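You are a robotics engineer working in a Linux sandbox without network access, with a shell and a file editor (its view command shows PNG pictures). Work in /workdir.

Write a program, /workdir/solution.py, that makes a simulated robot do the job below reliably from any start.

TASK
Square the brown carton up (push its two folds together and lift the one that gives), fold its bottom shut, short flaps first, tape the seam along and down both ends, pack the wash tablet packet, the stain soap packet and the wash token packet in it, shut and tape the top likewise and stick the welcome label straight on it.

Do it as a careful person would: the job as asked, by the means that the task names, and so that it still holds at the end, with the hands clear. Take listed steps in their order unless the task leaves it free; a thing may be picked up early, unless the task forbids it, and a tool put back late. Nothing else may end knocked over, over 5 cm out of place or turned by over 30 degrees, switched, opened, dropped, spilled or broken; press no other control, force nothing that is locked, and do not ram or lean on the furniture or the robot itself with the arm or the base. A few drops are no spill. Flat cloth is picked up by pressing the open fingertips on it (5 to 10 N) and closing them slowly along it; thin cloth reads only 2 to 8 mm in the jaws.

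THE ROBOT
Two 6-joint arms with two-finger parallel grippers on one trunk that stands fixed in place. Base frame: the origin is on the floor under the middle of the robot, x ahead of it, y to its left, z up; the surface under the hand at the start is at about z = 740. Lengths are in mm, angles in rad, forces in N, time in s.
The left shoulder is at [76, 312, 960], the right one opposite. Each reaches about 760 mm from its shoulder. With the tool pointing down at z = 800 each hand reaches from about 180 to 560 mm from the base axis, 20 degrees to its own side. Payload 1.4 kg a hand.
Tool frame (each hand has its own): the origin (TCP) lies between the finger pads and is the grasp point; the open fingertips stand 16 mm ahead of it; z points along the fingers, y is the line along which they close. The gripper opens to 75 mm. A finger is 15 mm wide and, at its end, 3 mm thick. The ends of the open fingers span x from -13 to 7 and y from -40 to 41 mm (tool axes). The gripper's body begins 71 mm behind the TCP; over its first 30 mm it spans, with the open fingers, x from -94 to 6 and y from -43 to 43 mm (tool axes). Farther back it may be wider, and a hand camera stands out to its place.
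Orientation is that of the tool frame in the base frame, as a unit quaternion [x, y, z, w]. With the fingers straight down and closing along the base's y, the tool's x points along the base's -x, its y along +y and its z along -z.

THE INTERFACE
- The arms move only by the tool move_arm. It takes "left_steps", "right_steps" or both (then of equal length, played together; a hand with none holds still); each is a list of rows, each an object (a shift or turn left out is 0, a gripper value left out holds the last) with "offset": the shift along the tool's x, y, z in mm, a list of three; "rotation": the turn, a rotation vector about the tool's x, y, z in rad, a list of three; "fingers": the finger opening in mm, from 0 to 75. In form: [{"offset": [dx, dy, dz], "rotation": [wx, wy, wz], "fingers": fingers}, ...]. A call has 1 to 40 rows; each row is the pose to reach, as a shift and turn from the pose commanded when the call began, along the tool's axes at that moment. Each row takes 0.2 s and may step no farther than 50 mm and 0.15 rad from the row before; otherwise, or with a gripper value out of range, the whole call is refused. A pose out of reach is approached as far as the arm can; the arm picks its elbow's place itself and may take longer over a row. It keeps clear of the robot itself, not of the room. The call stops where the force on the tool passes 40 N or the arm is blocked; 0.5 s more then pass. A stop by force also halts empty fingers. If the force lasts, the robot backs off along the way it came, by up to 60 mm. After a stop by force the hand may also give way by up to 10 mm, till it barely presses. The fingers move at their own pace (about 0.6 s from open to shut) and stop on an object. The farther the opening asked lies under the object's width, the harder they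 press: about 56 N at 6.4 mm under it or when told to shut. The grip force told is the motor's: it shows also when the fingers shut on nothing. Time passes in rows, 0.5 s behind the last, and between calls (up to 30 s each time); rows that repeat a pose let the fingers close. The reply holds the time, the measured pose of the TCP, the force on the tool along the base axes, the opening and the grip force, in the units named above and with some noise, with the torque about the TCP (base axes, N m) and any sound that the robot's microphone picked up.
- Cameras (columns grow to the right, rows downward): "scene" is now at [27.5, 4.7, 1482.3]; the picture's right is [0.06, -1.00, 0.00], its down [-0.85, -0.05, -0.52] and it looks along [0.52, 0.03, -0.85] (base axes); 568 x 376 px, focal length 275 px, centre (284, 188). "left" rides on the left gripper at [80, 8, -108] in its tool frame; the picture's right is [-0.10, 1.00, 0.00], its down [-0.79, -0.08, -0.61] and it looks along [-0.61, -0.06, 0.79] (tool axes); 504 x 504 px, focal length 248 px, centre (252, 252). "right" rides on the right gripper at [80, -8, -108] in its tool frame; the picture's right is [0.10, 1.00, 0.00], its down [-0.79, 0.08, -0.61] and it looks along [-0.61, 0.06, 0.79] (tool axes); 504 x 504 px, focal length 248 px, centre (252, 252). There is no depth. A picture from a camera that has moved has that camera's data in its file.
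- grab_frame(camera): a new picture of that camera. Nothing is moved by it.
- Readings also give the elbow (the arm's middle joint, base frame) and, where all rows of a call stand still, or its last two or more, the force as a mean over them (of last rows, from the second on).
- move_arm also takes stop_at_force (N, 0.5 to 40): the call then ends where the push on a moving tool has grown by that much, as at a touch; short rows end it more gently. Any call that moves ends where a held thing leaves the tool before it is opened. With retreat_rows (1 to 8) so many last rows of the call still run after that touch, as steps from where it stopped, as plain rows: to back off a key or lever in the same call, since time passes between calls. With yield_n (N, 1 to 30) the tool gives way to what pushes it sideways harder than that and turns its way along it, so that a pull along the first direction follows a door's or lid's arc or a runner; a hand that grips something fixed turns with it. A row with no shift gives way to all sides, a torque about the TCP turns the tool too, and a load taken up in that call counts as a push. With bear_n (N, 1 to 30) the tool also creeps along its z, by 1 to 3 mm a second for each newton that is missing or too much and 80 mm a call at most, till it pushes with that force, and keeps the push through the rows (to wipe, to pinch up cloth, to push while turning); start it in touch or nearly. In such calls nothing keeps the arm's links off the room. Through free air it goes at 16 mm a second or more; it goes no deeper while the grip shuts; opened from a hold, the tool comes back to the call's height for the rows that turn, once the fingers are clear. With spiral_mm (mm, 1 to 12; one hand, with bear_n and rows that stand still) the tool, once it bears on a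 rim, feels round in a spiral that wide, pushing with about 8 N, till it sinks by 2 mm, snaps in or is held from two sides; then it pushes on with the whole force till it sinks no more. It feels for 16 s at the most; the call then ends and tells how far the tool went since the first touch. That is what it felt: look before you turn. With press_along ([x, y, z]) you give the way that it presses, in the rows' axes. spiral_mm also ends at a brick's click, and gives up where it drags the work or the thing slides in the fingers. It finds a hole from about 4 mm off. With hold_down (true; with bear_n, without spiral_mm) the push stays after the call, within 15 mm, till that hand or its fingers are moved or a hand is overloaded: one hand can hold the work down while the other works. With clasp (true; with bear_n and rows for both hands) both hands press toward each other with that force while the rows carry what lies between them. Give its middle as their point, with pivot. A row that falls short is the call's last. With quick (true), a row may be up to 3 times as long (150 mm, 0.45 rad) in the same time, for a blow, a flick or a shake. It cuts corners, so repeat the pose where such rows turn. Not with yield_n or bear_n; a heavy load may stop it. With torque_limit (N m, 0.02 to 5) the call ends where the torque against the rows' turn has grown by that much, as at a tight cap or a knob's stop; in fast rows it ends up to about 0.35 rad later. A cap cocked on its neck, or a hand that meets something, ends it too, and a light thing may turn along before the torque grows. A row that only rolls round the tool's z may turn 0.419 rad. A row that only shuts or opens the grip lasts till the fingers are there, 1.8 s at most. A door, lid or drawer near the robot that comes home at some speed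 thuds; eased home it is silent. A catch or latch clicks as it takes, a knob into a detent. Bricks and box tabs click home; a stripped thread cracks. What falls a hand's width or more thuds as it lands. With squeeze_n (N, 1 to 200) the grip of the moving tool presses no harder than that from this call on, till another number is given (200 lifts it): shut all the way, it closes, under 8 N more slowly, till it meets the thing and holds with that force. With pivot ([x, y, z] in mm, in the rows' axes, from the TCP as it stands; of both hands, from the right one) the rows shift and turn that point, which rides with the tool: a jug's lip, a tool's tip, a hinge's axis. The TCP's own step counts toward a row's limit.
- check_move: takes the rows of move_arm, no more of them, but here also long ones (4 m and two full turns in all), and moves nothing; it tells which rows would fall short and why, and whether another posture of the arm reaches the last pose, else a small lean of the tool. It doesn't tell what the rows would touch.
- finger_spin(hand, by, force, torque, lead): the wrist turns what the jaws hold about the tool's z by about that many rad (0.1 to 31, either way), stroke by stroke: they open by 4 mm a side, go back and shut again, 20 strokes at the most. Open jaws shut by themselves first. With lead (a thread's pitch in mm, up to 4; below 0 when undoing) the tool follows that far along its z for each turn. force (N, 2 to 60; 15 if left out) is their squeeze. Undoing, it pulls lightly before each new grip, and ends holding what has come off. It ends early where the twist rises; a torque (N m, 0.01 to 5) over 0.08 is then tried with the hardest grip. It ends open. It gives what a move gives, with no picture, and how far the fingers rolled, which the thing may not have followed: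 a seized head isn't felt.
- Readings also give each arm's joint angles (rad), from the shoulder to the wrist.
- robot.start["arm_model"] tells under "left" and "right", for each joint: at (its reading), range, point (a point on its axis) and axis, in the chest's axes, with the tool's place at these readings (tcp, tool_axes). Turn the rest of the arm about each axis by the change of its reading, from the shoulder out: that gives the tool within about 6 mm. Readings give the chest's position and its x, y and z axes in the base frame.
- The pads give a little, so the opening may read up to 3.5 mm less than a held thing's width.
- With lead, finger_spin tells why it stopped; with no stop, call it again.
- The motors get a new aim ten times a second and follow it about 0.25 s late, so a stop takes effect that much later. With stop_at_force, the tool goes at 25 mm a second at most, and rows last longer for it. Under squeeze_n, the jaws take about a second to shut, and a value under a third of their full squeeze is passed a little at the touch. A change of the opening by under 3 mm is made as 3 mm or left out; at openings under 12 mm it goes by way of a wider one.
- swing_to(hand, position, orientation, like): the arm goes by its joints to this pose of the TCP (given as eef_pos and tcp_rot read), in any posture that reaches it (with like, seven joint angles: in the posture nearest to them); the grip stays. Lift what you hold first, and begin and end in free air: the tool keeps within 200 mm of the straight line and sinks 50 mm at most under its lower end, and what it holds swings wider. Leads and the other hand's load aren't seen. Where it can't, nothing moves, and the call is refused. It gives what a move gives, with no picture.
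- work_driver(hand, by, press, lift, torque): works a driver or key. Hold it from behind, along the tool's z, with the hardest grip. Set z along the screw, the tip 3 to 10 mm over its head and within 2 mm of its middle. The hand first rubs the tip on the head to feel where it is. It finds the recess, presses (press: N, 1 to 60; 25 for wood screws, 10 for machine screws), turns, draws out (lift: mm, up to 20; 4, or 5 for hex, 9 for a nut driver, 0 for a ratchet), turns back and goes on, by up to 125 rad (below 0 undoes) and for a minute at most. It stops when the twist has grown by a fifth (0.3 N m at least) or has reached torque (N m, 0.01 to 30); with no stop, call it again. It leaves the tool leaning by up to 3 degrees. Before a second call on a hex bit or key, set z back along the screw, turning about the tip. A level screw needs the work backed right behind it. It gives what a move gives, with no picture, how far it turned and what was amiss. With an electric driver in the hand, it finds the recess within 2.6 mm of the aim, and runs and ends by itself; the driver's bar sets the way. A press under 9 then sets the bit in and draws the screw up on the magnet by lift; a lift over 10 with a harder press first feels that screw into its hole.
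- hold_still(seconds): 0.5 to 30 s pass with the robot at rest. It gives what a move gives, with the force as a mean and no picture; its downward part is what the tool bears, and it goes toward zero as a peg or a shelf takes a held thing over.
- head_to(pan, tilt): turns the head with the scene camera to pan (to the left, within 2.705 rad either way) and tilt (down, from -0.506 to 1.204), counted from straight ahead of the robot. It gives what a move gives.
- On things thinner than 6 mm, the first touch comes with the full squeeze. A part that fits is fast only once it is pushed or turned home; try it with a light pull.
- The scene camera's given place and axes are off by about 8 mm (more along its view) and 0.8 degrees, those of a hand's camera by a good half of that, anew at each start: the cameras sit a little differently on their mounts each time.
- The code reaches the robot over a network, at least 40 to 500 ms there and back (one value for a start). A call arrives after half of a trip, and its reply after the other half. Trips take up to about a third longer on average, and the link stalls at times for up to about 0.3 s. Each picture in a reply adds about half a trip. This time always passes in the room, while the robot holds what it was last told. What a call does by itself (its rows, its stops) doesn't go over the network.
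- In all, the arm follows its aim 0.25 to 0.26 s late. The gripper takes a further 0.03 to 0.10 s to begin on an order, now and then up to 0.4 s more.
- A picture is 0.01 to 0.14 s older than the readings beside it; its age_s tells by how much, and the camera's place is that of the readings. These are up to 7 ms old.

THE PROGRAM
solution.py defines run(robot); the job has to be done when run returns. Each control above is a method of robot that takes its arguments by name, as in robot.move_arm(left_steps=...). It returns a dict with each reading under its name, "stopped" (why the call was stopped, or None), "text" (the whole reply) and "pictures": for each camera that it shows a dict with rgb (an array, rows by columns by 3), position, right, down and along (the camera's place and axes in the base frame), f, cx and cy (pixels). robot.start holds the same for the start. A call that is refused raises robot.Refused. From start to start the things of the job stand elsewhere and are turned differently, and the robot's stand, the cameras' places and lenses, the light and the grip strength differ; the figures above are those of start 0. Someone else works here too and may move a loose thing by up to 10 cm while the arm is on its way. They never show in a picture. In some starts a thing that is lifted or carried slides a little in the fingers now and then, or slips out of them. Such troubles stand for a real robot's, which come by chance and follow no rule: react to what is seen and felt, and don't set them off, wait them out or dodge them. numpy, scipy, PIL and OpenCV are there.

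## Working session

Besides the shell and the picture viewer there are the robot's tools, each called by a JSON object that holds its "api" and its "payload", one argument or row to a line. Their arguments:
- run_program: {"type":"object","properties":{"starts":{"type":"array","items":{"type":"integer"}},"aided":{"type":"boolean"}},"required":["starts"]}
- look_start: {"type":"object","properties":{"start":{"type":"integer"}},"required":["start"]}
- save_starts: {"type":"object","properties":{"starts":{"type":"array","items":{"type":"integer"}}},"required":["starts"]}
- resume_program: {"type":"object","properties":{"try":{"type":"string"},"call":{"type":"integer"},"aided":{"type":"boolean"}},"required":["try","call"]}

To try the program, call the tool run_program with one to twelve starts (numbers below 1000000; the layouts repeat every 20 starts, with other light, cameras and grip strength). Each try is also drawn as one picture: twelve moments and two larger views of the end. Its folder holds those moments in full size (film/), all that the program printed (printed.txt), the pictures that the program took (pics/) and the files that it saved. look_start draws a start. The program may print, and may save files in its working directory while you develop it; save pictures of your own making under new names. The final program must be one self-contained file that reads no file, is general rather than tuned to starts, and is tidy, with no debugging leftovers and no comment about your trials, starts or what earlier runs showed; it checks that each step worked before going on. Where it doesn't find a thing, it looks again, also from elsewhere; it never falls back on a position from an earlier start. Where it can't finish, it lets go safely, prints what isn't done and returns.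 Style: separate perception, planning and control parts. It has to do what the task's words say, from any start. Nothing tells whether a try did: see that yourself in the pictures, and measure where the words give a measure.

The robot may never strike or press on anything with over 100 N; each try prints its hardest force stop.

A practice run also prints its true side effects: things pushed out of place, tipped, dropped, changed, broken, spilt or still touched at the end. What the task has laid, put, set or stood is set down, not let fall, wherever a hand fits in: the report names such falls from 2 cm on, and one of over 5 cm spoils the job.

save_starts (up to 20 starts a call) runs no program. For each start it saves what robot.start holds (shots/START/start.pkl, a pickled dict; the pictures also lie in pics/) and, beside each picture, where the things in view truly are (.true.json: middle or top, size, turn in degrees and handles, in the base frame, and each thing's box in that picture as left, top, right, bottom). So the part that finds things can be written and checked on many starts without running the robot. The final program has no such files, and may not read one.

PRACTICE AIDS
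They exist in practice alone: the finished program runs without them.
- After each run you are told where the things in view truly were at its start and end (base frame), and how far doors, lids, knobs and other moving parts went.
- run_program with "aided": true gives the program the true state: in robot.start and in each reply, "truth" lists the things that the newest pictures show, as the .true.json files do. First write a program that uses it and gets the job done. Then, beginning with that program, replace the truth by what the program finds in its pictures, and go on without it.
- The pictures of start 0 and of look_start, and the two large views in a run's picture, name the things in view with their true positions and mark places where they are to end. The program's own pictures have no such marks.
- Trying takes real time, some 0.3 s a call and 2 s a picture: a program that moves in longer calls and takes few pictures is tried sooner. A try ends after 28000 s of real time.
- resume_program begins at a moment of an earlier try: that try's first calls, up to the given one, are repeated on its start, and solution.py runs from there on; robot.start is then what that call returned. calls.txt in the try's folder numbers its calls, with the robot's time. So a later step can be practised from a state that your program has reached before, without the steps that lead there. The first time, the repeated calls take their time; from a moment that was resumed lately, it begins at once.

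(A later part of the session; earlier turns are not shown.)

```bash
cd /workdir; cat src/h_*.py src/i_*.py
```

```text
# ======================================================================================================================
# Planning
# ======================================================================================================================


HOPELESS = -1.8        # moves are marked from 1 (easy) down; at this mark one is not tried


class Scene:
    """Where the table and the things are, as last seen."""

    def __init__(self):
        self.table, self.poses = None, {}
        self.unseen = [Block(shift(600, 0, 780), (800, 1400, 80)), Block(shift(800, 100, 870), (460, 700, 280))] + self.sides(-480, 460)

    @staticmethod
    def sides(right, left):
        """Nothing is known of the room beside the table, so the arms keep out of it."""
        return [Block(shift(0, y, 1000), (700, 200, 2000), "room") for y in (right - 190, left + 190)]

    def blocks(self, without=()):
        """All that the arms must keep off, but for some things or the table."""
        things = [b for thing, pose in self.poses.items() if thing not in without for b in thing.blocks(pose)]
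        return things + self.unseen + [b.grown(8) for b in ROBOT_BLOCKS] + ([] if "table" in without else [TABLE_BLOCK])

    def outlines(self, without=()):
        return [b for thing, pose in self.poses.items() if thing not in without for b in thing.outline(pose)]


def clearance(balls, blocks, other=None):
    """Least distance from each set of balls to the blocks and to the other balls."""
    least = np.full(balls.shape[:-2], 200.0)
    low, high = balls[..., :3].reshape(-1, 3).min(0) - 100, balls[..., :3].reshape(-1, 3).max(0) + 100
    for block in blocks:
        corners = block.corners()
        if (corners.max(0) > low).all() and (corners.min(0) < high).all():
            least = np.minimum(least, (block.distance(balls[..., :3]) - balls[..., 3]).min(-1))
    if other is not None:
        least = np.minimum(least, ball_gap(balls, other))
    return least


def ball_gap(a, b):
    p, q = a[..., :3], b[..., :3]
    d2 = (p ** 2).sum(-1)[..., :, None] + (q ** 2).sum(-1)[..., None, :] - 2 * p @ np.swapaxes(q, -1, -2)
    return (np.sqrt(np.maximum(d2, 0)) - a[..., :, None, 3] - b[..., None, :, 3]).min((-1, -2))


def orientations(axis, cone, step=10 * DEG, rolls=24):
    """Tool orientations whose z lies within a cone round an axis, and the angle of each from that axis."""
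    base = frame(np.zeros(3), axis, EX if abs(unit(axis)[0]) < 0.9 else EY)
    found, tilts = [], []
    for tilt in np.arange(0, cone + 1e-6, step):
        for way in np.linspace(0, 2 * np.pi, max(1, int(2 * np.pi * np.sin(tilt) / step)), endpoint=False):
            found.append(base @ turn((np.cos(way), np.sin(way), 0), tilt) @ turn(EZ, np.arange(rolls) * 2 * np.pi / rolls))
            tilts += [tilt] * rolls
    return np.concatenate(found), np.array(tilts)


class Move:
    """The paths (ways x poses, in the frame of the work) by which a hand can do its part in a step, each with a cost."""

    def __init__(self, arm, paths, cost=0.0, opening=0.0, load=NOTHING, room=15.0):
        self.arm, self.paths, self.room = arm, np.reshape(paths, (-1,) + np.shape(paths)[-3:]), room
        self.cost = np.broadcast_to(cost, np.shape(paths)[:-3]).ravel()
        self.hand = arm.hand_balls(opening, load)
        self.stout = np.r_[arm.hand_balls(opening, NOTHING)[:, 3] > 0, np.zeros(len(load), bool)]    # all but fingers and load

    def within(self, T):
        """The same move, for a frame in which its own frame is T."""
        move = copy.copy(self)
        move.paths = T @ self.paths
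        return move

    def balls(self, path):
        return self.arm.balls(self.arm.joints(path), self.hand).reshape(-1, 4)

    def clear_of(self, blocks, least=3.0):
        """Drop the ways on which the hand, but for its fingertips, meets blocks that go with the work."""
        body = self.hand[(self.hand[:, 2] < -10) & (self.hand[:, 2] > -200)]
        keep = clearance(carry_balls(self.paths, body), blocks).min(1) > least
        self.paths, self.cost = self.paths[keep], self.cost[keep]
        return self

    def ease(self, work):
        """Postures for a place of the work (or for many), and a mark up to 1 for each way by its reach and cost."""
        q = self.arm.joints(work[..., None, None, :, :] @ self.paths)
        margin = np.where(np.abs(np.diff(q, axis=-2)).max((-1, -2), initial=0) > 1.6, -1, joint_margin(q).min(-1))
        return q, np.minimum(margin / 0.3, 1) - self.cost - 3 * (margin < 0.02)

    def best(self, work, blocks, other=None, beat=-np.inf):
        """Mark and number of the best way, with clearance taken into account; ways that can't beat a mark are skipped."""
        q, bound = self.ease(work)
        order, found = np.argsort(-bound), (-np.inf, 0)
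        for i in range(0, len(order), 8):
            batch = order[i:i + 8]
            if max(found[0], beat) >= bound[batch[0]]:
                break
            balls = self.arm.balls(q[batch], self.hand)
            stout = np.r_[self.stout, np.ones(balls.shape[-2] - len(self.stout), bool)]
            gap = np.minimum(clearance(balls, blocks, other), (balls[..., 2] - balls[..., 3])[..., stout].min(-1) - TABLE + 4).min(1)
            found = max(found, *zip(bound[batch] + crowding(gap, self.room), batch))
        return found

    def path(self, work, blocks, other=None):
        mark, way = self.best(work, blocks, other, HOPELESS)
        if mark <= HOPELESS:
            raise Trouble("the %s hand has no posture for the step" % self.arm.name)
        return work @ self.paths[way]


def crowding(gap, room):
    """What a mark loses by too small a clearance."""
    return -1.5 * np.clip(1 - gap / room, 0, 3) ** 2 - 2 * (gap < 0)


def best_station(stations, cost, moves, blocks):
    """Of many places for the work, the one where the hardest of some moves is easiest. Returns its mark and number."""
    bound = -np.asarray(cost, float) + 1
    for move in moves:
        hopeful = np.flatnonzero(bound > HOPELESS)
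        for some in np.array_split(hopeful, 1 + len(hopeful) * move.paths[..., 0, 0].size // 100000) if len(hopeful) else []:
            bound[some] = np.minimum(bound[some], move.ease(stations[some])[1].max(-1) - cost[some])
    found = (HOPELESS, 0)
    for i in np.argsort(-bound):
        mark = bound[i]
        for move in moves:
            if mark > found[0] + 0.01:
                mark = min(mark, move.best(stations[i], blocks, None, found[0] + cost[i])[0] - cost[i])
        found = max(found, (mark, i)) if mark > found[0] + 0.01 else found
    return found


def route(arm, start, goal, hand, blocks, other, room=22.0):
    """Postures from start to goal between which straight joint moves keep clear."""
    ends = arm.balls(np.array([start, goal]), hand)
    end_gaps = clearance(ends, blocks, other)
    least_bend = min(FOREARM_BEND + 0.55, start[2], goal[2]) - 0.01

    def free(a, b):
        q = np.linspace(a, b, int(np.abs(b - a).max() / 0.035) + 2)
        balls = arm.balls(q, hand)
        away = np.linalg.norm(balls[:, None, :, :3] - ends[..., :3], axis=-1).max(-1)
        need = np.minimum(room, (np.minimum(end_gaps, room) - 3 + 0.12 * away).min(1))
        return (clearance(balls, blocks, other) >= need).all() and (q[:, 2] > least_bend).all()

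    def shortened(way):
        kept, i = [way[0]], 0
        while i < len(way) - 1:
            i = next(j for j in range(len(way) - 1, i, -1) if j == i + 1 or free(way[i], way[j]))
            kept.append(way[i])
        return kept

    def escapes(q):
        T = arm.pose(q)
        tries = [shift(0, 0, up) @ T @ shift(0, 0, -back) for up, back in
                 ((60, 0), (0, 50), (60, 50), (130, 0), (130, 70), (220, 60), (0, 120))]
        return [e for e in arm.joints(np.array(tries)) if joint_margin(e) > 0.02 and free(q, e)]

    if free(start, goal):
        return [start, goal]
    trees = [[[q]] + [[q, e] for e in escapes(q)] for q in (start, goal)]
    for a, b in sorted(itertools.product(*trees), key=lambda ab: np.abs(np.diff(ab[0] + ab[1][::-1], axis=0)).sum()):
        if free(a[-1], b[-1]):
            return shortened(a + b[::-1])
    rng = np.random.default_rng(0)
    for n in range(500):
        grow, meet = trees[n % 2], trees[1 - n % 2]
        aim = np.clip(start + (goal - start) * rng.random() + rng.normal(size=6) * (0.25 + n / 800) - [0, 0.15, 0.1, 0, 0, 0],
                      JOINT_LOW + 0.1, JOINT_HIGH - 0.1)
        near = min(grow, key=lambda way: np.linalg.norm(way[-1] - aim))
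        aim = near[-1] + (aim - near[-1]) * min(1, 0.6 / np.linalg.norm(aim - near[-1]))
        if free(near[-1], aim):
            grow.append(near + [aim])
            far = min(meet, key=lambda way: np.linalg.norm(way[-1] - aim))
            if free(aim, far[-1]):
                way = grow[-1] + far[::-1]
                return shortened(way[::-1] if n % 2 else way)
    raise Trouble("the %s arm finds no free way" % arm.name)


def slide_route(thing, start, goal, blocks, table, room=12.0):
    """Poses along which a thing slides over the table from start to goal, bent round what is in the way."""
    half = np.linspace(0, 1, 7)
    bends = np.array([shift(dx, dy, 0) @ blend(start, goal, u) for u in (0.5, 0, 1)
                      for dx in (0, -40, 40, -90, 90) for dy in (0, -40, 40, -100, 100, -180, 180)])
    routes = np.array([np.r_[blend(start, bend, half), blend(bend, goal, half[1:])] for bend in bends])
    gaps = clearance(carry_balls(routes, thing.balls()), blocks)
    lack = np.maximum(np.minimum(room, gaps[:, [0, -1]].min(1, keepdims=True)) - gaps, 0).max(1)
    lack += np.maximum(min(40, inside(table, place(start))) - inside(table, place(routes)), 0).max(1)
    steps, turns = gap_between(routes[:, :-1], routes[:, 1:])
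    return routes[np.argmin(np.hypot(steps, 100 * turns).sum(1) + 40 * lack)]


def rest_pose(arm):
    """Where a hand waits: beside the work and out of the scene camera's way."""
    return arm.pose(np.array([-0.35, -0.15, 1.55, 1.0, np.pi / 2, -0.1]) - arm.zero)


def watch_pose(arm):
    """Where a hand's camera sees the work from the side."""
    return arm.pose(np.array([-0.5, -0.1, 1.8, 1.15, 0.7, 0.2]) - arm.zero)


def view_axis(arm):
    """The middle of that part of a hand's picture which the fingers leave free, as a frame in the tool frame."""
    return arm.camera @ turn(EX, 22 * DEG)


def survey_postures(arm, scene, count=10):
    """Postures that differ as much as they can while the hand's camera looks at the table's middle."""
    q = np.random.default_rng(1).uniform([-0.3, -0.6, 0.9, -1.0, 0.6, -1.8], [1.3, 1.0, 2.4, 1.35, 2.55, 1.8], (6000, 6))
    eyes = arm.pose(q) @ view_axis(arm)
    sight = np.array([500, 50 * arm.side, TABLE]) - place(eyes)
    far = np.linalg.norm(sight, axis=1)
    q = q[(np.sum(sight * eyes[:, :3, 2], 1) > 0.93 * far) & (far > 230) & (far < 480) & (-sight[:, 2] > 0.45 * far)]
    q = q[clearance(arm.balls(q), scene.blocks(), arm.other.balls()) > 65]
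    picked = [q[np.linalg.norm(q - q.mean(0), axis=1).argmin()]]
    while len(picked) < count:
        picked.append(q[np.linalg.norm(q[:, None] - picked, axis=-1).min(1).argmax()])
    return sorted(picked, key=lambda posture: -posture[5] * arm.side)


# ======================================================================================================================
# Planning: the hands' paths in each step
#
# They are given in a frame of the work whose x points away from the robot and whose z points up.
# ======================================================================================================================

PACKING_DEPTH = 17.0
ACROSS = turn(EZ, np.pi / 2)        # that frame, from the frame of a carton whose seam runs from left to right
GROUND = Block(shift(0, 0, -50), (2000, 2000, 100))


def grid(*axes):
    """All combinations of some lists of numbers, as one column (ways x 1) for each list."""
    return [column.reshape(-1, 1) for column in np.meshgrid(*[np.asarray(a, float) for a in axes], indexing="ij")]


def reaching(arm, x, y, z, lean=0.0, pitch=0.0, roll=0.0):
    """Tool poses with the fingertips at x, z and y toward the hand's own side.

    The hand leans out to that side and back toward the robot, and rolls about its fingers; angles are in degrees.
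    """
    return (shift(x, arm.side * np.asarray(y), z) @ turn(EY, -np.asarray(pitch) * DEG) @ turn(EX, -arm.side * np.asarray(lean) * DEG)
            @ DOWN @ turn(EZ, arm.side * np.asarray(roll) * DEG) @ inv(TIP))


def hovering(paths, first=60.0, last=None):
    """Paths that begin, and may end, some way above."""
    ends = [shift(0, 0, last) @ paths[..., -1:, :, :]] if last else []
    return np.concatenate([shift(0, 0, first) @ paths[..., :1, :, :], paths] + ends, -3)


def packet_grips(packet, tilts, leans=(0,), alongs=(0,), depth=22.0):
    """Ways of holding a packet by its long sides, in its own frame, and their costs."""
    tilt, lean, along, flip = (column[:, 0] for column in grid(tilts, leans, alongs, [0, 180]))
    tips = shift(along, 0, packet.size[2] / 2 - depth) @ turn(EY, -tilt * DEG) @ turn(EX, lean * DEG)
    return turn(EZ, flip * DEG) @ tips @ DOWN @ inv(TIP), np.abs(tilt - tilts[0]) / 150 + np.abs(lean) / 40


def gun_grip(slant, backward):
    """The tool in the gun's frame. Only a hand that holds the gun backward can lead it through the stroke."""
    return frame([-50, -16, -6], np.array([np.sin(slant * DEG), 0, -np.cos(slant * DEG)]), EX if backward else -EX)


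def carrying_move(arm, thing, route):
    """Take a packet or the gun and carry it just above the table along a route."""
    if thing is GUN:
        slants = np.array([15, 0, 30, 45, -15])
        grips, cost = np.array([gun_grip(slant, False) for slant in slants]), np.abs(slants - 10) / 150
    else:
        grips, cost = packet_grips(thing, [0, -15, 15, -30, 30, -45, 45], [0, -10, 10])
    return Move(arm, hovering(route @ grips[:, None], 60, 60), cost, thing.opening, room=10)


def picking_move(arm, packet):
    """Take a packet from straight above, high up, so that the fingers will find room beside the others in the carton."""
    grips, cost = packet_grips(packet, [0], depth=PACKING_DEPTH)
    return Move(arm, hovering(grips[:, None], 70), cost, packet.opening, room=10)


def packing_move(arm, packet):
    """Lower a packet into the carton, whose seam runs from left to right.

    The hand fits only in the middle, and the short flaps will sweep the ends. So the first packet is pushed to the near
    wall afterwards, the second goes beyond it with the hand leaning, and the small one goes on the second.
    """
    x, under, pitch = {TABLETS: (0, 0, 0), SOAP: (27, 0, 15), TOKENS: (22, SOAP.size[2], 9)}[packet]
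    low = FLOOR + under + packet.size[2] - PACKING_DEPTH + packet.width / 2 * np.sin(pitch * DEG)
    early = grid([0, 10, 20])[0] * [1, 0.3, 0, 0]
    z = np.array([LONG_HINGE + FLAP + 32, LONG_HINGE + 10, low + 30, low])
    paths = reaching(arm, x * np.array([0.7, 0.7, 0.9, 1]), 0, z, early, pitch + early / 2, 90)
    return Move(arm, paths, early[:, 0] / 100, packet.width + 9).within(ACROSS)


def stowing_move(arm):
    """Push the first packet, with shut fingers, from the middle of the carton to its near wall."""
    x, z, pitch = np.array([[0, 50, 0], [48, 50, 15], [48, 17, 15], [-14, 17, 4], [0, 22, 4]]).T
    return Move(arm, reaching(arm, x, 0, FLOOR + z, 0, pitch, 90)[None]).within(ACROSS)


def dragging_move(arm, packet, route):
    """Press on a packet that is too far to grip and draw it along a route."""
    ahead = unit(place(route[-1]) - place(route[0]))
    hands, tilts = orientations(-EZ, 70 * DEG)
    spots = shift(place(route) + 0.2 * packet.size[1] * ahead + packet.size[2] / 2 * EZ)
    return Move(arm, hovering(spots @ hands[:, None] @ inv(TIP), 40, 40), tilts / 2, room=8)


def flat_sliding_moves(arms, route):
    """Both hands press on the flat carton, far apart, and slide it along a route; one pair of moves for each pair of spots."""
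    pairs, middle = [], inv(route[len(route) // 2])
    for spot, back in itertools.product([(150, 0), (140, 85), (140, -85), (0, 100), (70, 100), (-70, 100)], (0, 50)):
        spots = np.array([spot + (0,), np.negative(spot + (0,))]) - back * middle[:3, 0] + [0, 0, 10]
        spots = spots[np.argsort(-spots @ middle[:3, 1])]
        if (np.abs(spots[:, :2]) < [165, 108]).all() and (spots[0] - spots[1]) @ middle[:3, 1] > 150:
            pitch, lean = grid([10, 25, 40], [0, 15, 30])
            pairs.append([Move(arm, hovering(shift(carry(route, spot)) @ reaching(arm, 0, 0, 0, lean, pitch), 50, 50),
                               (pitch + lean)[:, 0] / 200 + (170 - np.linalg.norm(spots[0] - spots[1]) / 2) / 100)
                          for arm, spot in zip(arms, spots)])
    return pairs


SQUARING_ANGLES = np.array([0, 15, 30, 45, 60, 75, 90, 105, 120, 134])


def squaring_moves(arms):
    """The hands come down beside the flat carton; then the left one bars one fold, the right one takes the other round."""
    a, half = SQUARING_ANGLES * DEG, (LONG + SHORT) / 2
    pitch, x = grid([0, 10, 20], [0, -20])
    lean, cost = np.interp(np.r_[0, a], [45 * DEG, 105 * DEG], [40, 55]), (pitch / 100 - x / 200)[:, 0]
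    barring = np.r_[half + 16, half + 2 + 0 * a], 0 * lean
    rising = np.r_[half + 16, half - SHORT + (SHORT + 2) * np.cos(a) + 3 * np.sin(a)], np.r_[0, 2 + (SHORT - 2) * np.sin(a)]
    return [Move(arm, hovering(reaching(arm, x, y, z, lean, pitch)), cost).within(ACROSS) for arm, (y, z) in zip(arms, (barring, rising))]


def clasp_moves(arms, carton, start, goal, spin):
    """Hold the carton between both hands, by the walls that face left and right, and take it from start to goal.

    On the way it spins about the line between the hands, its near side going up. Also returns its balls on the way.
    """
    quarter = turn(EZ, -np.round(yaw_of(start) / (np.pi / 2)) * np.pi / 2)
    half = (LONG if abs(quarter[0, 1]) > 0.5 else SHORT) / 2 + BOARD
    height = carton.middle()[2, 3] - (22 if carton.stance == "on flaps" and spin else 0)
    u = np.r_[0, np.linspace(0, 1, 3 + int(abs(spin) / 0.4)), 1]
    balls = carry_balls(turn(EY, spin * u) @ shift(0, 0, -height) @ inv(quarter), carton.balls())
    lift = -balls[..., 2].min(1)
    lift[1:-1] = np.minimum(lift[1:-1] + 55, lift.max() + 28) if spin else lift[1:-1] + 6
    axes = blend(start, goal, u) @ quarter @ shift(0, 0, lift)
    order = np.r_[0, 0, np.arange(len(u)), -1, -1]
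    apart, above = np.r_[36, 26, 0 * u, 26, 36], np.r_[45, np.zeros(len(u) + 2), 45]
    moves = []
    for arm in arms:
        tilts = [11, 5, 17] if spin else [50, 35, 65]
        first, tilt, toward = grid(np.arange(-180, 180, 15) if spin else [-30, 0, 30], tilts, [-30, 0, 30, 60, 90] if spin else [0, 15, 30])
        slant = turn(EY, -toward * DEG) @ turn(EX, arm.side * tilt * DEG) @ turn(EY, toward * DEG)
        hands = slant @ turn(EY, first * DEG + spin * u[order]) @ turn(EX, -arm.side * np.pi / 2) @ DOWN @ inv(TIP)
        paths = axes[order] @ shift(0, arm.side * (half + apart), above) @ hands
        moves.append(Move(arm, paths, np.abs(tilt[:, 0] - tilts[0]) / 60, room=10))
    return moves, np.concatenate([carry_balls(T, b) for T, b in zip(axes, balls)])


def short_flap_moves(arms):
    """One open finger of each hand pushes a short flap in and down; then the jaws can press it against its wall."""
    inset, z = np.array([[-55, 75], [-50, 56], [-22, 54], [0, 46], [13, 26], [18, 0], [18, -28]]).T
    pitch, = grid([0, 6])
    return [Move(arm, reaching(arm, -42 + pitch / 2, LONG / 2 - inset, SHORT_HINGE + z, 0, pitch), pitch[:, 0] / 20, 60).within(ACROSS)
            for arm in arms]


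def flap_carrying_move(arm, carton, route):
    """Hold an upright long flap by its edge and take the carton along a route."""
    side, x, tilt, roll = (column[:, 0] for column in grid([-1, 1], [0, -30, 30], np.arange(-50, 51, 10), [0, 180]))
    grips = shift(x, side * (SHORT + BOARD) / 2, LONG_HINGE + FLAP - 10) @ turn(EY, tilt * DEG) @ DOWN @ turn(EZ, roll * DEG)
    paths = hovering(route @ carton.middle() @ grips[:, None], 55, 55)
    return Move(arm, paths, 0.5 * (1 - np.cos(tilt * DEG)) + np.abs(x) / 300, 40)


def long_flap_moves(arm):
    """With the seam pointing away from the robot: one hand bends its long flap deep in, the other backs the far wall."""
    y, z, lean = np.array([[60, 55, 5], [40, 52, 5], [-8, 52, 5], [-27, 48, 8], [-42, 37, 14], [-51, 20, 18], [-53, 0, 20]]).T
    half = (SHORT + BOARD) / 2
    pitch, more = grid([5, 15, 25], [0, 8])
    push = Move(arm, reaching(arm, 0, half + y, LONG_HINGE + z, lean + more, pitch, 90), (np.abs(pitch - 15) + more)[:, 0] / 100)
    pitch, lean = grid([0, 10, 20, 30], [50, 40])
    back = reaching(arm.other, 0, half + 3 + np.array([28, 0]), LONG_HINGE - 12, lean, pitch)
    return [push, Move(arm.other, back, (np.abs(pitch - 10) + 50 - lean)[:, 0] / 100)]


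# The lane of the tape has its origin on the middle of the seam and its x along the stroke, toward the robot.
LANE = shift(0, 0, LONG_HINGE + 2) @ turn(EZ, np.pi)
END = LONG / 2 + BOARD + ROLLER_RADIUS      # the roller's middle when it lies on an end wall
START_DEPTH, CUT_DEPTH = 33.0, 42.0         # how far down the ends the roller goes; the tape reaches a little farther
STROKE = np.array([[-END - 25, 22, 92], [-END, -START_DEPTH, 95], [-END, 0, 90], [-110, 12, 80], [-50, 12, 62], [50, 12, 46], [112, 12, 40],
                   [END + 9, -16, 38], [END, -CUT_DEPTH, 38], [END, -CUT_DEPTH, 54], [END + 30, 0, 54]])    # along, up, slope of the handle


def wielding_move(arm):
    """Take the gun in the grip for taping."""
    return Move(arm, hovering(gun_grip(0, True)[None, None], 70), 0.0, GUN.opening, room=10)


def gun_in_lane(along, up, slope, across=0.0):
    """The gun with its roller at a place of the lane and its handle rising ahead at a slope (degrees)."""
    upright = frame(np.zeros(3), EY, -EX)
    return shift(along, across, up) @ turn(EY, -np.asarray(slope) * DEG) @ upright @ shift(-ROLLER)


def on_top(along):
    """The gun's place in the lane when its roller is so far along the top."""
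    return along, ROLLER_RADIUS, np.interp(along, *STROKE[3:7, [0, 2]].T)


def taping_moves(arms):
    """The right hand's stroke, and the left hand's holds meanwhile: astride the seam, beside it and behind the gun."""
    top, (left, right), grip = LANE[2, 3], arms, gun_grip(0, True)
    stroke = Move(right, LANE @ gun_in_lane(*STROKE.T)[None] @ grip, 0.0, 22, carry_balls(inv(grip), GUN.hull()))
    pitch, = grid([18, 12, 25])
    astride = Move(left, reaching(left, -50, 0, top + np.array([75, 0]), 0, pitch), np.abs(pitch[:, 0] - 18) / 100, 60)
    pitch, lean = grid([0, 15, 30], [40, 50])
    beside = Move(left, reaching(left, 0, 60, top + np.array([40, 0]), lean, pitch), (np.abs(pitch - 15) + lean - 40)[:, 0] / 200)
    x, pitch, lean, roll = grid([0, 30], [0, 15, 30], [0, 15, 30], [-90, -45, 0, 45, 90])
    behind = Move(left, reaching(left, x, 8, top + np.array([40, 0]), lean, pitch, roll), (pitch + lean + np.abs(roll) / 5)[:, 0] / 150)
    return [stroke, astride, beside, behind]


def crosswise_moves(arms, stance):
    """All that is done while the seam runs from left to right."""
    return short_flap_moves(arms) + [packing_move(arms[0], packet) for packet in PACKETS if stance == "on bottom"]


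def closing_moves(arms):
    return taping_moves(arms) + long_flap_moves(arms[0]) + long_flap_moves(arms[1])
```

```bash
cd /workdir; cat src/j_*.py src/m_*.py src/n_*.py
```

```text
class Stations:
    """The places on the table where the steps are best done, chosen by reach and by the room between the other things."""

    def __init__(self, scene, arms, carton):
        self.table, self.arms = scene.table, arms
        self.fixed = scene.blocks(PACKETS + [carton, "table"])
        self.taken = []                 # balls of the carton and the hands in the planned steps
        self.lengthwise, self.crosswise = {}, {}
        for stance in ("on flaps", "on bottom"):
            box = Carton(stance, 90)
            moves = closing_moves(arms)
            self.lengthwise[stance] = self.choose(box, np.arange(-52, 1, 7.5), [m.within(box.middle()) for m in moves], flat_pose(380, 30, 0, -0.4))
            moves = crosswise_moves(arms, stance)
            self.crosswise[stance] = self.choose(box, [-90, -80, -100], [m.within(box.middle()) for m in moves],
                                                 moved_to(inv(ACROSS), place(self.lengthwise[stance])))
        beside = moved_to(inv(ACROSS), place(self.crosswise["on flaps"]) - (SHORT / 2) * EY)
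        self.flat = self.choose(carton, [-90, -80, -100, -70, -110], squaring_moves(arms), beside, overhang=35)
        tube, shut = Carton("lying", 85), Carton("on flaps", 90, 90)
        moves, swept = clasp_moves(arms, tube, inv(ACROSS), inv(ACROSS), np.pi / 2)
        self.tipping = self.choose(tube, [-90, -80, -100], [m.within(ACROSS) for m in moves], self.flat @ shift(-SHORT / 2, 0, 0), 25)
        self.taken.append(carry_balls(self.tipping @ ACROSS, swept))
        moves, swept = clasp_moves(arms, shut, HERE, HERE, np.pi)
        self.flipping = self.choose(shut, [0, -10, 10], moves, moved_to(HERE, place(self.lengthwise["on flaps"])))
        self.taken.append(carry_balls(self.flipping, swept))
        route = slide_route(carton, scene.poses[carton], self.flat, self.fixed, self.table)
        self.taken = np.concatenate(self.taken + [carry_balls(route, carton.balls()).reshape(-1, 4)])

    def choose(self, thing, yaws, moves, near, overhang=8):
        x, y, yaw = (column[:, 0] for column in grid(np.arange(290, 500, 12), np.arange(-120, 200, 15), yaws))
        spots = flat_pose(x, y, thing.level, yaw * DEG)
        balls = thing.balls()
        corners = np.array(list(itertools.product(*np.c_[balls.min(0), balls.max(0)][:3])))
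        spots = spots[inside(self.table, carry(spots, corners)).min(1) > -overhang]
        hull = Block(shift(corners.mean(0)), np.ptp(corners, axis=0)).balls(40)
        cost = (-crowding(clearance(carry_balls(spots, hull), self.fixed), 30) + np.abs(wrap(yaw_of(spots) - yaw_of(near))) / 3
                + np.linalg.norm((place(spots) - place(near))[:, :2], axis=1) / 800)
        mark, best = best_station(spots, cost, moves, self.fixed)
        if mark <= HOPELESS:
            raise Trouble("there is no place on the table for one of the steps")
        self.taken += [carry_balls(spots[best], hull)] + [move.balls(move.path(spots[best], self.fixed)) for move in moves]
        return spots[best]


def regrip_spot(arm, scene, taken):
    """Where to lay the gun, turned round, so that the hand can take it in the grip for taping."""
    now = scene.poses[GUN]
    x, y, yaw = (column[:, 0] for column in grid(np.arange(220, 520, 25), np.arange(-600, -200, 25), np.arange(-165, 166, 15)))
    spots = flat_pose(x, y, GUN.level, yaw_of(now) + yaw * DEG)
    spots = spots[(inside(scene.table, carry(spots, GUN.hull()[:, :3])).min(1) > 15) & (wielding_move(arm).ease(spots)[1][:, 0] > 0)]
    others, taken = scene.blocks([GUN, "table"] + [thing for thing in scene.poses if isinstance(thing, Carton)]), taken[taken[:, 2] - taken[:, 3] < TABLE + 70]
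    gaps = np.array([min(clearance(carry_balls(spot, GUN.hull()), others, taken),
                         10 + clearance(carry_balls(blend(now, spot, [0.25, 0.5, 0.75]), GUN.hull()), others).min()) for spot in spots])
    distance, angle = gap_between(now, spots)
    mark, best = best_station(spots, -crowding(gaps, 35) + distance / 700 + angle / 8, [wielding_move(arm), carrying_move(arm, GUN, HERE[None])], others)
    if mark <= HOPELESS:
        raise Trouble("there is no place to turn the tape gun round")
    return spots[best]


def parking_spot(arm, packet, scene, taken):
    """The nearest place where a packet is out of the way and easy to take from above; None if it lies at such a place."""
    now = scene.poses[packet]
    x, y, yaw = (column[:, 0] for column in grid(np.arange(200, 560, 20), np.arange(140, 600, 20), np.arange(-75, 91, 15)))
    spots = flat_pose(x, y, packet.level, yaw_of(now) + yaw * DEG)
    spots = np.r_[now[None], spots[inside(scene.table, place(spots)) > 65]]
    hull, others = Block(np.eye(4), packet.size).balls(50), scene.blocks([packet, "table"])
    taken = taken[taken[:, 2] - taken[:, 3] < TABLE + 90]
    gaps = np.concatenate([clearance(carry_balls(some, hull), others, taken) for some in np.array_split(spots, 1 + len(spots) // 50)])
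    distance, angle = gap_between(now, spots)
    cost = -crowding(gaps, 35) + 0.45 * (distance > 0) + distance / 700 + angle / 5
    grips, grip_cost = packet_grips(packet, [0])
    mark, best = best_station(spots, cost, [Move(arm, hovering(grips[:, None], 110), grip_cost, packet.opening, room=12)], others)
    if mark <= HOPELESS:
        raise Trouble("there is no place for the %s" % packet.name)
    return spots[best] if best else None


# ======================================================================================================================
# Control
# ======================================================================================================================


def in_rows(paths, step, spin):
    """Cut paths of equal length into rows no longer than a step and a spin."""
    gaps = [gap_between(path[:-1], path[1:]) for path in paths.values()]
    time = np.r_[0, np.cumsum(np.max([np.maximum(d / step, a / spin) for d, a in gaps], 0) + 1e-6)]
    long = np.flatnonzero(np.diff(time) > 1)
    corners = np.unique(np.r_[0, long, long + 1, len(time) - 1])
    ticks = np.concatenate([np.linspace(time[a], time[b], int(np.ceil(time[b] - time[a])) + 1)[1:]
                            for a, b in zip(corners, corners[1:])])
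    at = np.interp(ticks, time, np.arange(len(time)))
    leg = np.minimum(at.astype(int), len(time) - 2)
    return {arm: blend(path[leg], path[leg + 1], at - leg) for arm, path in paths.items()}


class Control:
    """Moves the two arms and takes pictures. Poses are true ones; the robot is told them in its own terms."""

    def __init__(self, robot, scene):
        self.robot, self.scene = robot, scene
        self.left, self.right = self.arms = Arm("left"), Arm("right")
        self.left.other, self.right.other = self.right, self.left
        self.nominal = {arm: Arm(arm.name) for arm in self.arms}    # the arms as the robot believes them to be
        self.scene_camera = None                                    # its true pose, once that is known
        self.unsure = set(self.arms)                                # arms whose command is known only roughly
        self.halted, self.sounds = None, []
        self.note(robot.start)
        self.told = {arm: self.read_joints(arm) for arm in self.arms}       # the postures last commanded
        for arm, nominal in self.nominal.items():
            arm.camera = nominal.camera = inv(nominal.pose(self.told[arm])) @ told_pose(robot.start["pictures"][arm.name])

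    def note(self, reply):
        self.reply = reply
        self.sounds += [str(value) for key, value in reply.items() if "heard" in key or "sound" in key]
        for arm in self.arms:
            arm.q, arm.width = self.read_joints(arm), reply[arm.name + "_width"]

    def read_joints(self, arm):
        T = shift(self.reply[arm.name + "_eef_pos"])
        T[:3, :3] = Rotation.from_quat(self.reply[arm.name + "_tcp_rot"]).as_matrix()
        return self.nominal[arm].joints(T)

    def meant(self, arm):
        """The posture that the last command should give in free air."""
        return self.told[arm] - arm.sag(self.told[arm])

    def aim(self, arm):
        return arm.pose(self.meant(arm))

    def view(self, arm=None):
        """A new picture of a hand's camera, or of the scene camera."""
        name = arm.name if arm else "scene"
        picture = self.robot.grab_frame(camera=name)["pictures"][name]
        pose = told_pose(picture) if self.scene_camera is None else self.scene_camera
        if arm:
            arm.q = self.nominal[arm].joints(told_pose(picture) @ inv(self.nominal[arm].camera))
            pose = arm.pose() @ arm.camera
        return View(picture, pose, np.concatenate([a.hiding() for a in self.arms]))

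    def play(self, rows, fingers=None, **options):
        """Send rows of poses ({arm: poses}, of equal length). Returns how many were done before any halt.

        `fingers` gives for an arm an opening, or a first and a last one.
        """
        postures = {arm: arm.joints(poses) for arm, poses in rows.items()}
        postures = {arm: within_limits(q + arm.sag(q)) for arm, q in postures.items()}
        count = len(next(iter(rows.values())))
        for first in range(0, count, 40):
            steps = {}
            for arm, q in postures.items():
                relative = inv(self.nominal[arm].pose(self.told[arm])) @ self.nominal[arm].pose(q[first:first + 40])
                steps[arm.name + "_steps"] = [dict(offset=p.tolist(), rotation=w.tolist())
                                              for p, w in zip(place(relative), rotvec(relative))]
                if fingers and arm in fingers:
                    ramp = np.linspace(*np.broadcast_to(fingers[arm], 2), count + 1)[1 + first:]
                    for row, opening in zip(steps[arm.name + "_steps"], ramp):
                        row["fingers"] = float(opening)
            strain = {arm: self.told[arm] - arm.q for arm in rows}
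            try:
                self.note(self.robot.move_arm(**steps, **options))
            except self.robot.Refused as refusal:
                raise Trouble("a move was refused: %s" % refusal) from None
            self.halted = self.reply["stopped"] or next(("%s: %s" % item for item in self.reply.items() if "out of reach" in item[0]), None)
            if self.reply["stopped"]:
                self.told.update({arm: arm.q for arm in rows})
            elif self.halted:
                self.told.update({arm: arm.q + strain[arm] for arm in rows})
                self.unsure |= set(rows)
            if self.halted:
                return first + int(re.findall(r"row (\d+)", self.halted + " row 1")[0]) - 1
            self.told.update({arm: q[first:first + 40][-1] for arm, q in postures.items()})
        return count

    def follow(self, paths, step=20.0, spin=0.1, fingers=None, **options):
        """Go straight from pose to pose ({arm: pose or poses}), the hands in step with each other."""
        for _ in range(8):
            rows = in_rows({arm: np.r_[self.aim(arm)[None], np.reshape(path, (-1, 4, 4))] for arm, path in paths.items()}, step, spin)
            done = self.play(rows, fingers, **options)
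            if not self.halted or "stop_at_force" in options:
                return
            if "left the tool" not in self.halted or any(arm.holding for arm in paths):
                break
            paths = {arm: poses[done:] for arm, poses in rows.items()}      # empty fingers that brush card can seem to lose it
            fingers = fingers and {arm: np.ravel(opening)[-1] for arm, opening in fingers.items()}
        raise Trouble("a move ended early: " + self.halted)

    def grip(self, arms, opening, **options):
        self.play({arm: self.aim(arm)[None] for arm in arms}, dict.fromkeys(arms, opening), **options)

    def lift(self, arms, by=50.0):
        """Stop pressing and go straight up."""
        self.follow({arm: shift(0, 0, np.array([6, by])) @ arm.pose() for arm in arms}, 12)

    def restate(self, arm):
        """Tell a hand in free air its pose outright, if a call that fell short has left its command in doubt."""
        if arm in self.unsure:
            q = within_limits(self.told[arm], 0.05)
            self.told[arm], T = q, self.nominal[arm].pose(q)
            self.note(self.robot.swing_to(hand=arm.name, position=place(T).tolist(), like=np.insert(q, 2, 0).tolist(),
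                                          orientation=Rotation.from_matrix(T[:3, :3]).as_quat().tolist()))
            self.unsure.discard(arm)

    def travel(self, arm, goal, opening=None, without=(), step=40.0):
        """Bring a hand to a pose through free air, round whatever is in the way."""
        q = arm.joints(goal)
        if joint_margin(q) < -0.02:
            raise Trouble("a place is out of the %s hand's reach" % arm.name)
        hand = arm.hand_balls() if opening is None else np.r_[arm.hand_balls(max(opening, arm.width)), finger_balls(min(opening, arm.width))]
        for room in (22, 35, 50):
            self.restate(arm)
            way = route(arm, arm.q, q, hand, self.scene.blocks(without), arm.other.hiding(), room)
            postures = [np.linspace(a, b, int(np.abs(b - a).max() / 0.05) + 2)[1:] for a, b in zip(way, way[1:])]
            try:
                return self.follow({arm: arm.pose(np.concatenate(postures))}, step, 0.13 * step / 40, None if opening is None else {arm: opening})
            except Trouble:
                if room == 50 or "out of reach" not in (self.halted or ""):
                    raise

    def corrected(self, arm, goal, gain=1.0):
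        """The command that should bring a hand to a pose under the load that it bears now."""
        return arm.pose(within_limits(self.meant(arm) + gain * (arm.joints(goal) - arm.q)))

    def lag(self, arm):
        return np.linalg.norm(place(self.aim(arm) @ TIP) - arm.tip())

    def settle(self, goals, within=1.5):
        """Take up the sag and friction of the joints, so that the hands reach the given poses."""
        for _ in range(3):
            if all(np.linalg.norm(place(T @ TIP) - arm.tip()) < within for arm, T in goals.items()):
                break
            self.follow({arm: self.corrected(arm, T) for arm, T in goals.items()})

    def trace(self, paths, hold=None, stride=12.0, limit=75.0, point=place(TIP)):
        """Make the hands keep to their paths against a load, each step starting from where they have truly got.

        Hands in `hold` are kept at a pose meanwhile. Returns the way that is left when the load stops them.
        """
        dense = {arm: np.concatenate([blend(a, b, np.linspace(0, 1, 20)) for a, b in zip(path, path[1:])])
                 for arm, path in paths.items()}
        spots = {arm: carry(path, point) for arm, path in dense.items()}
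        way = np.r_[0, np.cumsum(np.max([np.linalg.norm(np.diff(p, axis=0), axis=1) for p in spots.values()], 0))]
        done = 0.0
        for _ in range(int(way[-1] / stride) * 2 + 8):
            window = np.flatnonzero((way >= done - stride) & (way <= done + 3 * stride))
            done = min(way[window[np.linalg.norm(p[window] - carry(arm.pose(), point), axis=1).argmin()]]
                       for arm, p in spots.items())
            if done > way[-1] - 3 or max(self.lag(arm) for arm in paths) > limit:
                break
            ahead = np.searchsorted(way, min(done + stride, way[-1]) - 1e-6)
            goals = {arm: path[ahead] for arm, path in dense.items()} | (hold or {})
            self.follow({arm: self.corrected(arm, T) for arm, T in goals.items()}, step=7)
        return way[-1] - done


class Contact:
    """Leads a tool point from pose to pose while it bears on something, and learns what the stiffness model misses."""

    def __init__(self, arm, point=place(TIP)):
        self.arm, self.point = arm, point
        self.trim, self.goal, self.normal = np.zeros(6), None, None

    def at(self):
        return carry(self.arm.pose(), self.point)

    def command(self, goal, force=np.zeros(3)):
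        arm, q = self.arm, self.arm.joints(goal)
        self.goal, self.normal = goal, unit(force + 1e-9) * np.any(force)
        return arm.pose(q + arm.strain(q, force, self.point) + self.trim)

    def learn(self, gain=0.6):
        """Trim the next commands by what the last one has missed, except in the direction of the force."""
        along = self.normal * ((self.at() - carry(self.goal, self.point)) @ self.normal)
        self.trim = np.clip(self.trim + gain * (self.arm.joints(shift(along) @ self.goal) - self.arm.q), -0.12, 0.12)


ROLLING_FORCE, HOLDING_FORCE = 6.0, 20.0        # tape sticks from about 4 N on; the carton must not slide under that


class Stroke:
    """Leads the tape gun's roller round the carton. The roller's touches correct the lane, and the tape's sounds are counted."""

    def __init__(self, control, lane):
        self.control, self.arm, self.lane = control, control.right, lane
        self.roller = Contact(self.arm, carry(inv(self.arm.grip), ROLLER))
        self.aside, self.first_sound = 0.0, len(control.sounds)

    def pose(self, along, up, slope):
        return self.lane @ gun_in_lane(along, up, slope, self.aside) @ self.arm.grip

    def at(self):
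        return carry(inv(self.lane), self.roller.at())

    def heard(self, sound):
        return " ".join(self.control.sounds[self.first_sound:]).count(sound)

    def roll(self, along, up, slope, push=(0, 0), feel=10.0, gain=0.6):
        """Lead the roller to a place; where it pushes, it keeps to the surface that it has met."""
        goal, force = np.array([along, 0.0, up]), np.array([push[0], 0.0, push[1]])
        normal = unit(force + 1e-9) * np.any(force)
        goal += normal * np.clip((self.at() - goal) @ normal, -feel, feel)
        heard=len(self.control.sounds)
        self.control.follow({self.arm: self.roller.command(self.pose(goal[0], goal[2], slope), self.lane[:3, :3] @ force)}, 6)
        self.roller.learn(gain)
        log('  roll',self.at(),np.round((along,up,slope)),push,self.control.sounds[heard:])
        if (self.at() - [along, 0, up]) @ normal > 22:
            raise Trouble("the carton gave way under the tape gun")

    def stick(self, along, up, slope, way):
        """Press the roller on an end wall until the tape is heard to stick. Returns the push to go on with."""
        before = self.heard("rip")
        self.roll(along, up, slope, (2.5 * way, 0), feel=0)
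        for force in (4, 5, 6, 7):
            self.roll(along, up, slope, (force * way, 0))
            if self.heard("rip") > before:
                break
        return max(ROLLING_FORCE, force + 0.5) * way, 0

    def up_far_end(self):
        for _ in range(2):
            self.roll(-END - 20, -START_DEPTH, 95)
        push = self.stick(-END, -START_DEPTH, 95, 1)
        self.lane = self.lane @ shift(np.clip(self.at()[0] + END - 1, -15, 15), 0, 0)
        for up, slope in ((-22, 94), (-13, 92), (-5, 91)):
            self.roll(-END, up, slope, push)
        self.roll(-END, -2, 90)
        for _ in range(3):
            self.roll(-END + 2, 17, 90)
            if self.at()[2] > 13:
                break
        self.roll(-106, 14, 82, (0, -2), feel=0)
        self.roll(-104, 12, 80, (0, -ROLLING_FORCE))

    def down_near_end(self):
        self.lane = self.lane @ shift(0, 0, np.clip(self.at()[2] + 1 - ROLLER_RADIUS, -10, 10))
        self.roll(END - 12, 13, 40, gain=0.3)
        self.roll(END + 4, 6, 39, gain=0.5)
        for _ in range(4):
            self.roll(END + 7, -14, 38, gain=0.7)
            if self.at()[2] < -9:
                break
        push = self.stick(END, -13, 38, -1)
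        for up in (-23, -33, -CUT_DEPTH, -CUT_DEPTH):
            self.roll(END, up, 38, push)

    def cut(self):
        """Tip the gun against the near end until its blade is heard to cut, and take it away."""
        before = self.heard("snap")
        for slope in range(44, 75, 6):
            self.roll(END, -CUT_DEPTH, slope, (-ROLLING_FORCE, 0))
            if self.heard("snap") > before:
                break
        self.roll(END + 33, -35, 55)
        self.roll(END + 38, 20, 55)
```

```bash
cd /workdir; cat src/p_*.py src/r_*.py src/s_*.py src/w_*.py
```

```text
class Eyes:
    """Takes the pictures that perception needs and keeps the scene up to date."""

    def __init__(self, control, carton):
        self.control, self.scene, self.carton = control, control.scene, carton

    def survey(self):
        """Look at the table from many postures, calibrate the arms and cameras by that, and find all things."""
        control, scene = self.control, self.scene
        self.stand_back(rest_pose, OPEN)
        control.note(control.robot.head_to(pan=0, tilt=1.05))
        overview = control.view()
        hand_views, postures = {arm: [] for arm in control.arms}, {arm: [] for arm in control.arms}
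        for arm in control.arms:
            for q in survey_postures(arm, scene):
                control.travel(arm, arm.pose(q))
                hand_views[arm].append(control.view(arm))
                postures[arm].append(arm.q)
            control.travel(arm, rest_pose(arm))
        camera, errors, agreement = calibrate([overview], hand_views, postures)
        if agreement < 0.25:
            raise Trouble("the cameras' pictures do not agree with each other")
        overview.put(overview.pose @ camera)
        for arm in control.arms:
            vars(arm).update(vars(adjusted(arm, errors[arm])))
            for view, q in zip(hand_views[arm], postures[arm]):
                view.put(arm.pose(q) @ arm.camera)
        views = hand_views[control.left] + hand_views[control.right]
        scene.table = find_table(overview)
        marks = {thing: find([overview], thing, scene.table) for thing in [self.carton] + PACKETS}
        common, camera, _ = level_frame(overview, views, {thing: found[0] for thing, found in marks.items() if found})
        for arm in control.arms:
            arm.base = common @ arm.base
        for view in views:
            view.put(common @ view.pose)
        overview.put(common @ overview.pose @ camera)
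        control.scene_camera, scene.table = overview.pose, find_table(overview)
        scene.unseen = scene.sides(scene.table[:, 1].min(), scene.table[:, 1].max())
        for thing in [LEAFLET, LABEL, GUN, self.carton] + PACKETS:
            if not any(self.update(thing, [first] + [v for v in [overview] + views if v is not first]) for first in [overview] + views):
                raise Trouble("the %s is not to be found" % thing.name)

    def stand_back(self, where, opening=None):
        for arm in sorted(self.control.arms, key=lambda arm: -arm.tip()[2]):
            if np.linalg.norm(place(where(arm)) - place(arm.pose())) > 40:
                self.control.travel(arm, where(arm), None if arm.holding else opening)

    def update(self, thing, views):
        """Fit one thing to the views. False if they do not show it."""
        scene = self.scene
        found = find(views, thing, scene.table, scene.outlines([thing]), scene.poses.get(thing))
        if found:
            scene.poses[thing] = found[0]
            thing.reshape(found[1])
        return bool(found)

    def glance(self, thing, arms):
        """Look for a thing with the scene camera and with some hands, as they stand."""
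        return self.update(thing, [self.control.view()] + [self.control.view(arm) for arm in arms])

    def confirm(self, thing, arms):
        """Look again at a thing that has just been handled."""
        if not self.glance(thing, arms):
            self.locate(thing)

    def locate(self, thing):
        """Get the arms out of the way and find a thing; look from other places if that fails."""
        arms = [arm for arm in self.control.arms if not arm.holding]
        for where in (watch_pose, rest_pose) if thing is self.carton else (rest_pose, watch_pose):
            self.stand_back(where)
            if self.glance(thing, arms if where is watch_pose else []):
                return self.scene.poses[thing]
        for arm in arms:
            for q in survey_postures(arm, self.scene, 3):
                self.control.travel(arm, arm.pose(q))
                if self.glance(thing, [arm]):
                    return self.scene.poses[thing]
            self.control.travel(arm, rest_pose(arm))
        raise Trouble("the %s is not to be found" % thing.name)


# ======================================================================================================================
# The job
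# ======================================================================================================================


class Worker:
    """What all steps share: the scene, the arms, the eyes, and ways of getting hands to a thing."""

    def __init__(self, robot):
        self.scene, self.carton = Scene(), Carton()
        self.control = Control(robot, self.scene)
        self.eyes = Eyes(self.control, self.carton)
        self.left, self.right = self.arms = self.control.arms
        self.stations = self.gun_home = self.gun_rest = None

    def survey(self):
        self.eyes.survey()

    def plan(self):
        self.stations = Stations(self.scene, self.arms, self.carton)

    def around(self, *things):
        """The blocks to keep off while working on some things."""
        return self.scene.blocks(things + ("table",))

    def ways(self, moves, work, *things):
        return {move.arm: move.path(work, self.around(*things)) for move in moves}

    def mark(self, moves, work, *things):
        return min(move.best(work, self.around(*things), None, HOPELESS)[0] for move in moves)

    def low_route(self, thing, goal):
        """The way of a small thing just over the table, where the carton is no obstacle as long as it is flat."""
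        others = self.around(thing, self.carton) if self.carton.flat() else self.around(thing)
        return slide_route(thing, self.scene.poses[thing], goal, others, self.scene.table, 20)

    def go_to_start(self, paths, opening):
        """Bring hands to where their paths begin; a hand that is in the way goes to rest first."""
        control = self.control
        for arm, path in paths.items():
            needed = arm.balls(arm.joints(path if arm.other not in paths else path[:1])).reshape(-1, 4)
            if ball_gap(needed, arm.other.balls()) < 40:
                control.travel(arm.other, rest_pose(arm.other))
            control.travel(arm, path[0], opening)

    def take(self, arm, thing, pose):
        """Close a hand on a packet or the gun at a tool pose."""
        control = self.control
        control.follow({arm: pose}, 10)
        control.settle({arm: pose})
        control.grip([arm], 0, squeeze_n=thing.squeeze)
        if not -7 < arm.width - thing.width < 5:
            raise Trouble("the %s was missed" % thing.name)
        meant, reached = inv(self.scene.poses.pop(thing)) @ np.array([pose, arm.pose()])
        arm.holding, arm.grip = thing, moved_to(meant, [reached[0, 3], meant[1, 3], reached[2, 3]])     # the jaws centre it

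    def set_down(self, arm, goal, opening):
        """Lower what a hand holds from just above a pose until it stands, and let go."""
        control, thing, pose = self.control, arm.holding, goal @ arm.grip
        control.settle({arm: shift(0, 0, 12) @ pose}, 3)
        control.follow({arm: shift(0, 0, -12) @ control.aim(arm)}, 5)
        arm.holding, self.scene.poses[thing] = None, goal
        control.follow({arm: arm.pressing(pose, -EZ)}, 5)
        control.grip([arm], opening)

    def carry_low(self, arm, thing, spot):
        """Take a packet or the gun to a spot, hardly lifting it."""
        def plan(pose):
            return self.ways([carrying_move(arm, thing, self.low_route(thing, spot))], HERE, thing)

        path = self.approach(thing, plan, thing.opening)[arm]
        self.take(arm, thing, path[1])
        self.control.follow({arm: shift(0, 0, 14) @ np.r_[path[1:-2], [spot @ arm.grip]]}, 15)
        self.set_down(arm, spot, thing.opening)
        self.control.lift([arm], 60)

    def approach(self, thing, plan, opening=0.0):
        """Go to the start of the paths that plan(pose of the thing) gives, and see that the thing is still there."""
        for _ in range(4):
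            pose = self.scene.poses[thing]
            paths = plan(pose)
            self.go_to_start(paths, opening)
            if not self.eyes.glance(thing, paths):
                self.eyes.locate(thing)
            elif np.less(gap_between(pose, self.scene.poses[thing]), (10, 0.09)).all():
                return {arm: self.scene.poses[thing] @ inv(pose) @ path for arm, path in paths.items()}
        raise Trouble("the %s does not stay where it is seen" % thing.name)


def part(paths, which):
    return {arm: path[which] for arm, path in paths.items()}


def dragging(arm, path, load):
    """Commands that press the fingertips down along a path and overcome the friction of what they drag."""
    ahead = unit(np.gradient(place(path @ TIP), axis=0) + 1e-6)
    return np.r_[arm.pressing(path[:1], -load * EZ), arm.pressing(path, load * (0.5 * ahead - EZ))]


class PacketWork(Worker):
    """Moving the packets out of the way, and into the carton."""

    def clear_packets(self):
        for packet in sorted(PACKETS, key=lambda packet: self.scene.poses[packet][0, 3]):
            self.park(packet, self.stations.taken)

    def park(self, packet, taken):
        """See to it that a packet lies where the left hand can take it from above, and off the places that are taken."""
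        for _ in range(5):
            spot = parking_spot(self.left, packet, self.scene, taken)
            if spot is None:
                return
            if self.mark([carrying_move(self.left, packet, self.low_route(packet, spot))], HERE, packet) > -1:
                self.carry_low(self.left, packet, spot)
            else:
                self.drag_packet(packet, spot)
            self.eyes.confirm(packet, [self.left])
        raise Trouble("the %s cannot be got out of the way" % packet.name)

    def pack(self, packet):
        arm, control, carton = self.left, self.control, self.carton
        if self.mark([picking_move(arm, packet)], self.scene.poses[packet], packet) < -0.8:
            self.park(packet, self.stations.taken)
        path = self.approach(packet, lambda pose: self.ways([picking_move(arm, packet)], pose, packet), packet.opening)[arm]
        self.take(arm, packet, path[1])
        control.follow({arm: path[0]}, 12)
        path = self.approach(carton, lambda pose: self.ways([packing_move(arm, packet)], facing_right(pose) @ carton.middle(), carton), None)[arm]
        control.settle({arm: path[0]}, 2.5)
        control.follow({arm: path[1:-1]}, 12)
        self.set_down(arm, path[-1] @ inv(arm.grip), packet.width + 9)
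        del self.scene.poses[packet]
        if packet is TABLETS:
            push = self.ways([stowing_move(arm)], facing_right(self.scene.poses[carton]) @ carton.middle(), carton)[arm]
            control.follow({arm: push[0]}, 8)
            control.grip([arm], 0)
            control.follow({arm: push[1:]}, 6)
        control.follow({arm: path[-2::-1]}, 12)
        self.eyes.confirm(carton, [arm])

    def drag_packet(self, packet, spot):
        arm, control = self.left, self.control

        def plan(pose):
            way = (place(spot) - place(pose))[:2]
            goal = shift(*way * min(1, 130 / np.linalg.norm(way)), 0) @ pose
            return self.ways([dragging_move(arm, packet, self.low_route(packet, goal))], HERE, packet)

        path = self.approach(packet, plan)[arm]
        control.follow({arm: path[1]}, 10)
        control.follow({arm: dragging(arm, path[1:-1], 4)}, 10)
        control.lift([arm])
        self.scene.poses[packet] = shift(place(path[-2]) - place(path[1])) @ self.scene.poses[packet]


class Job(PacketWork, CartonWork, TapeWork):
    pass
```

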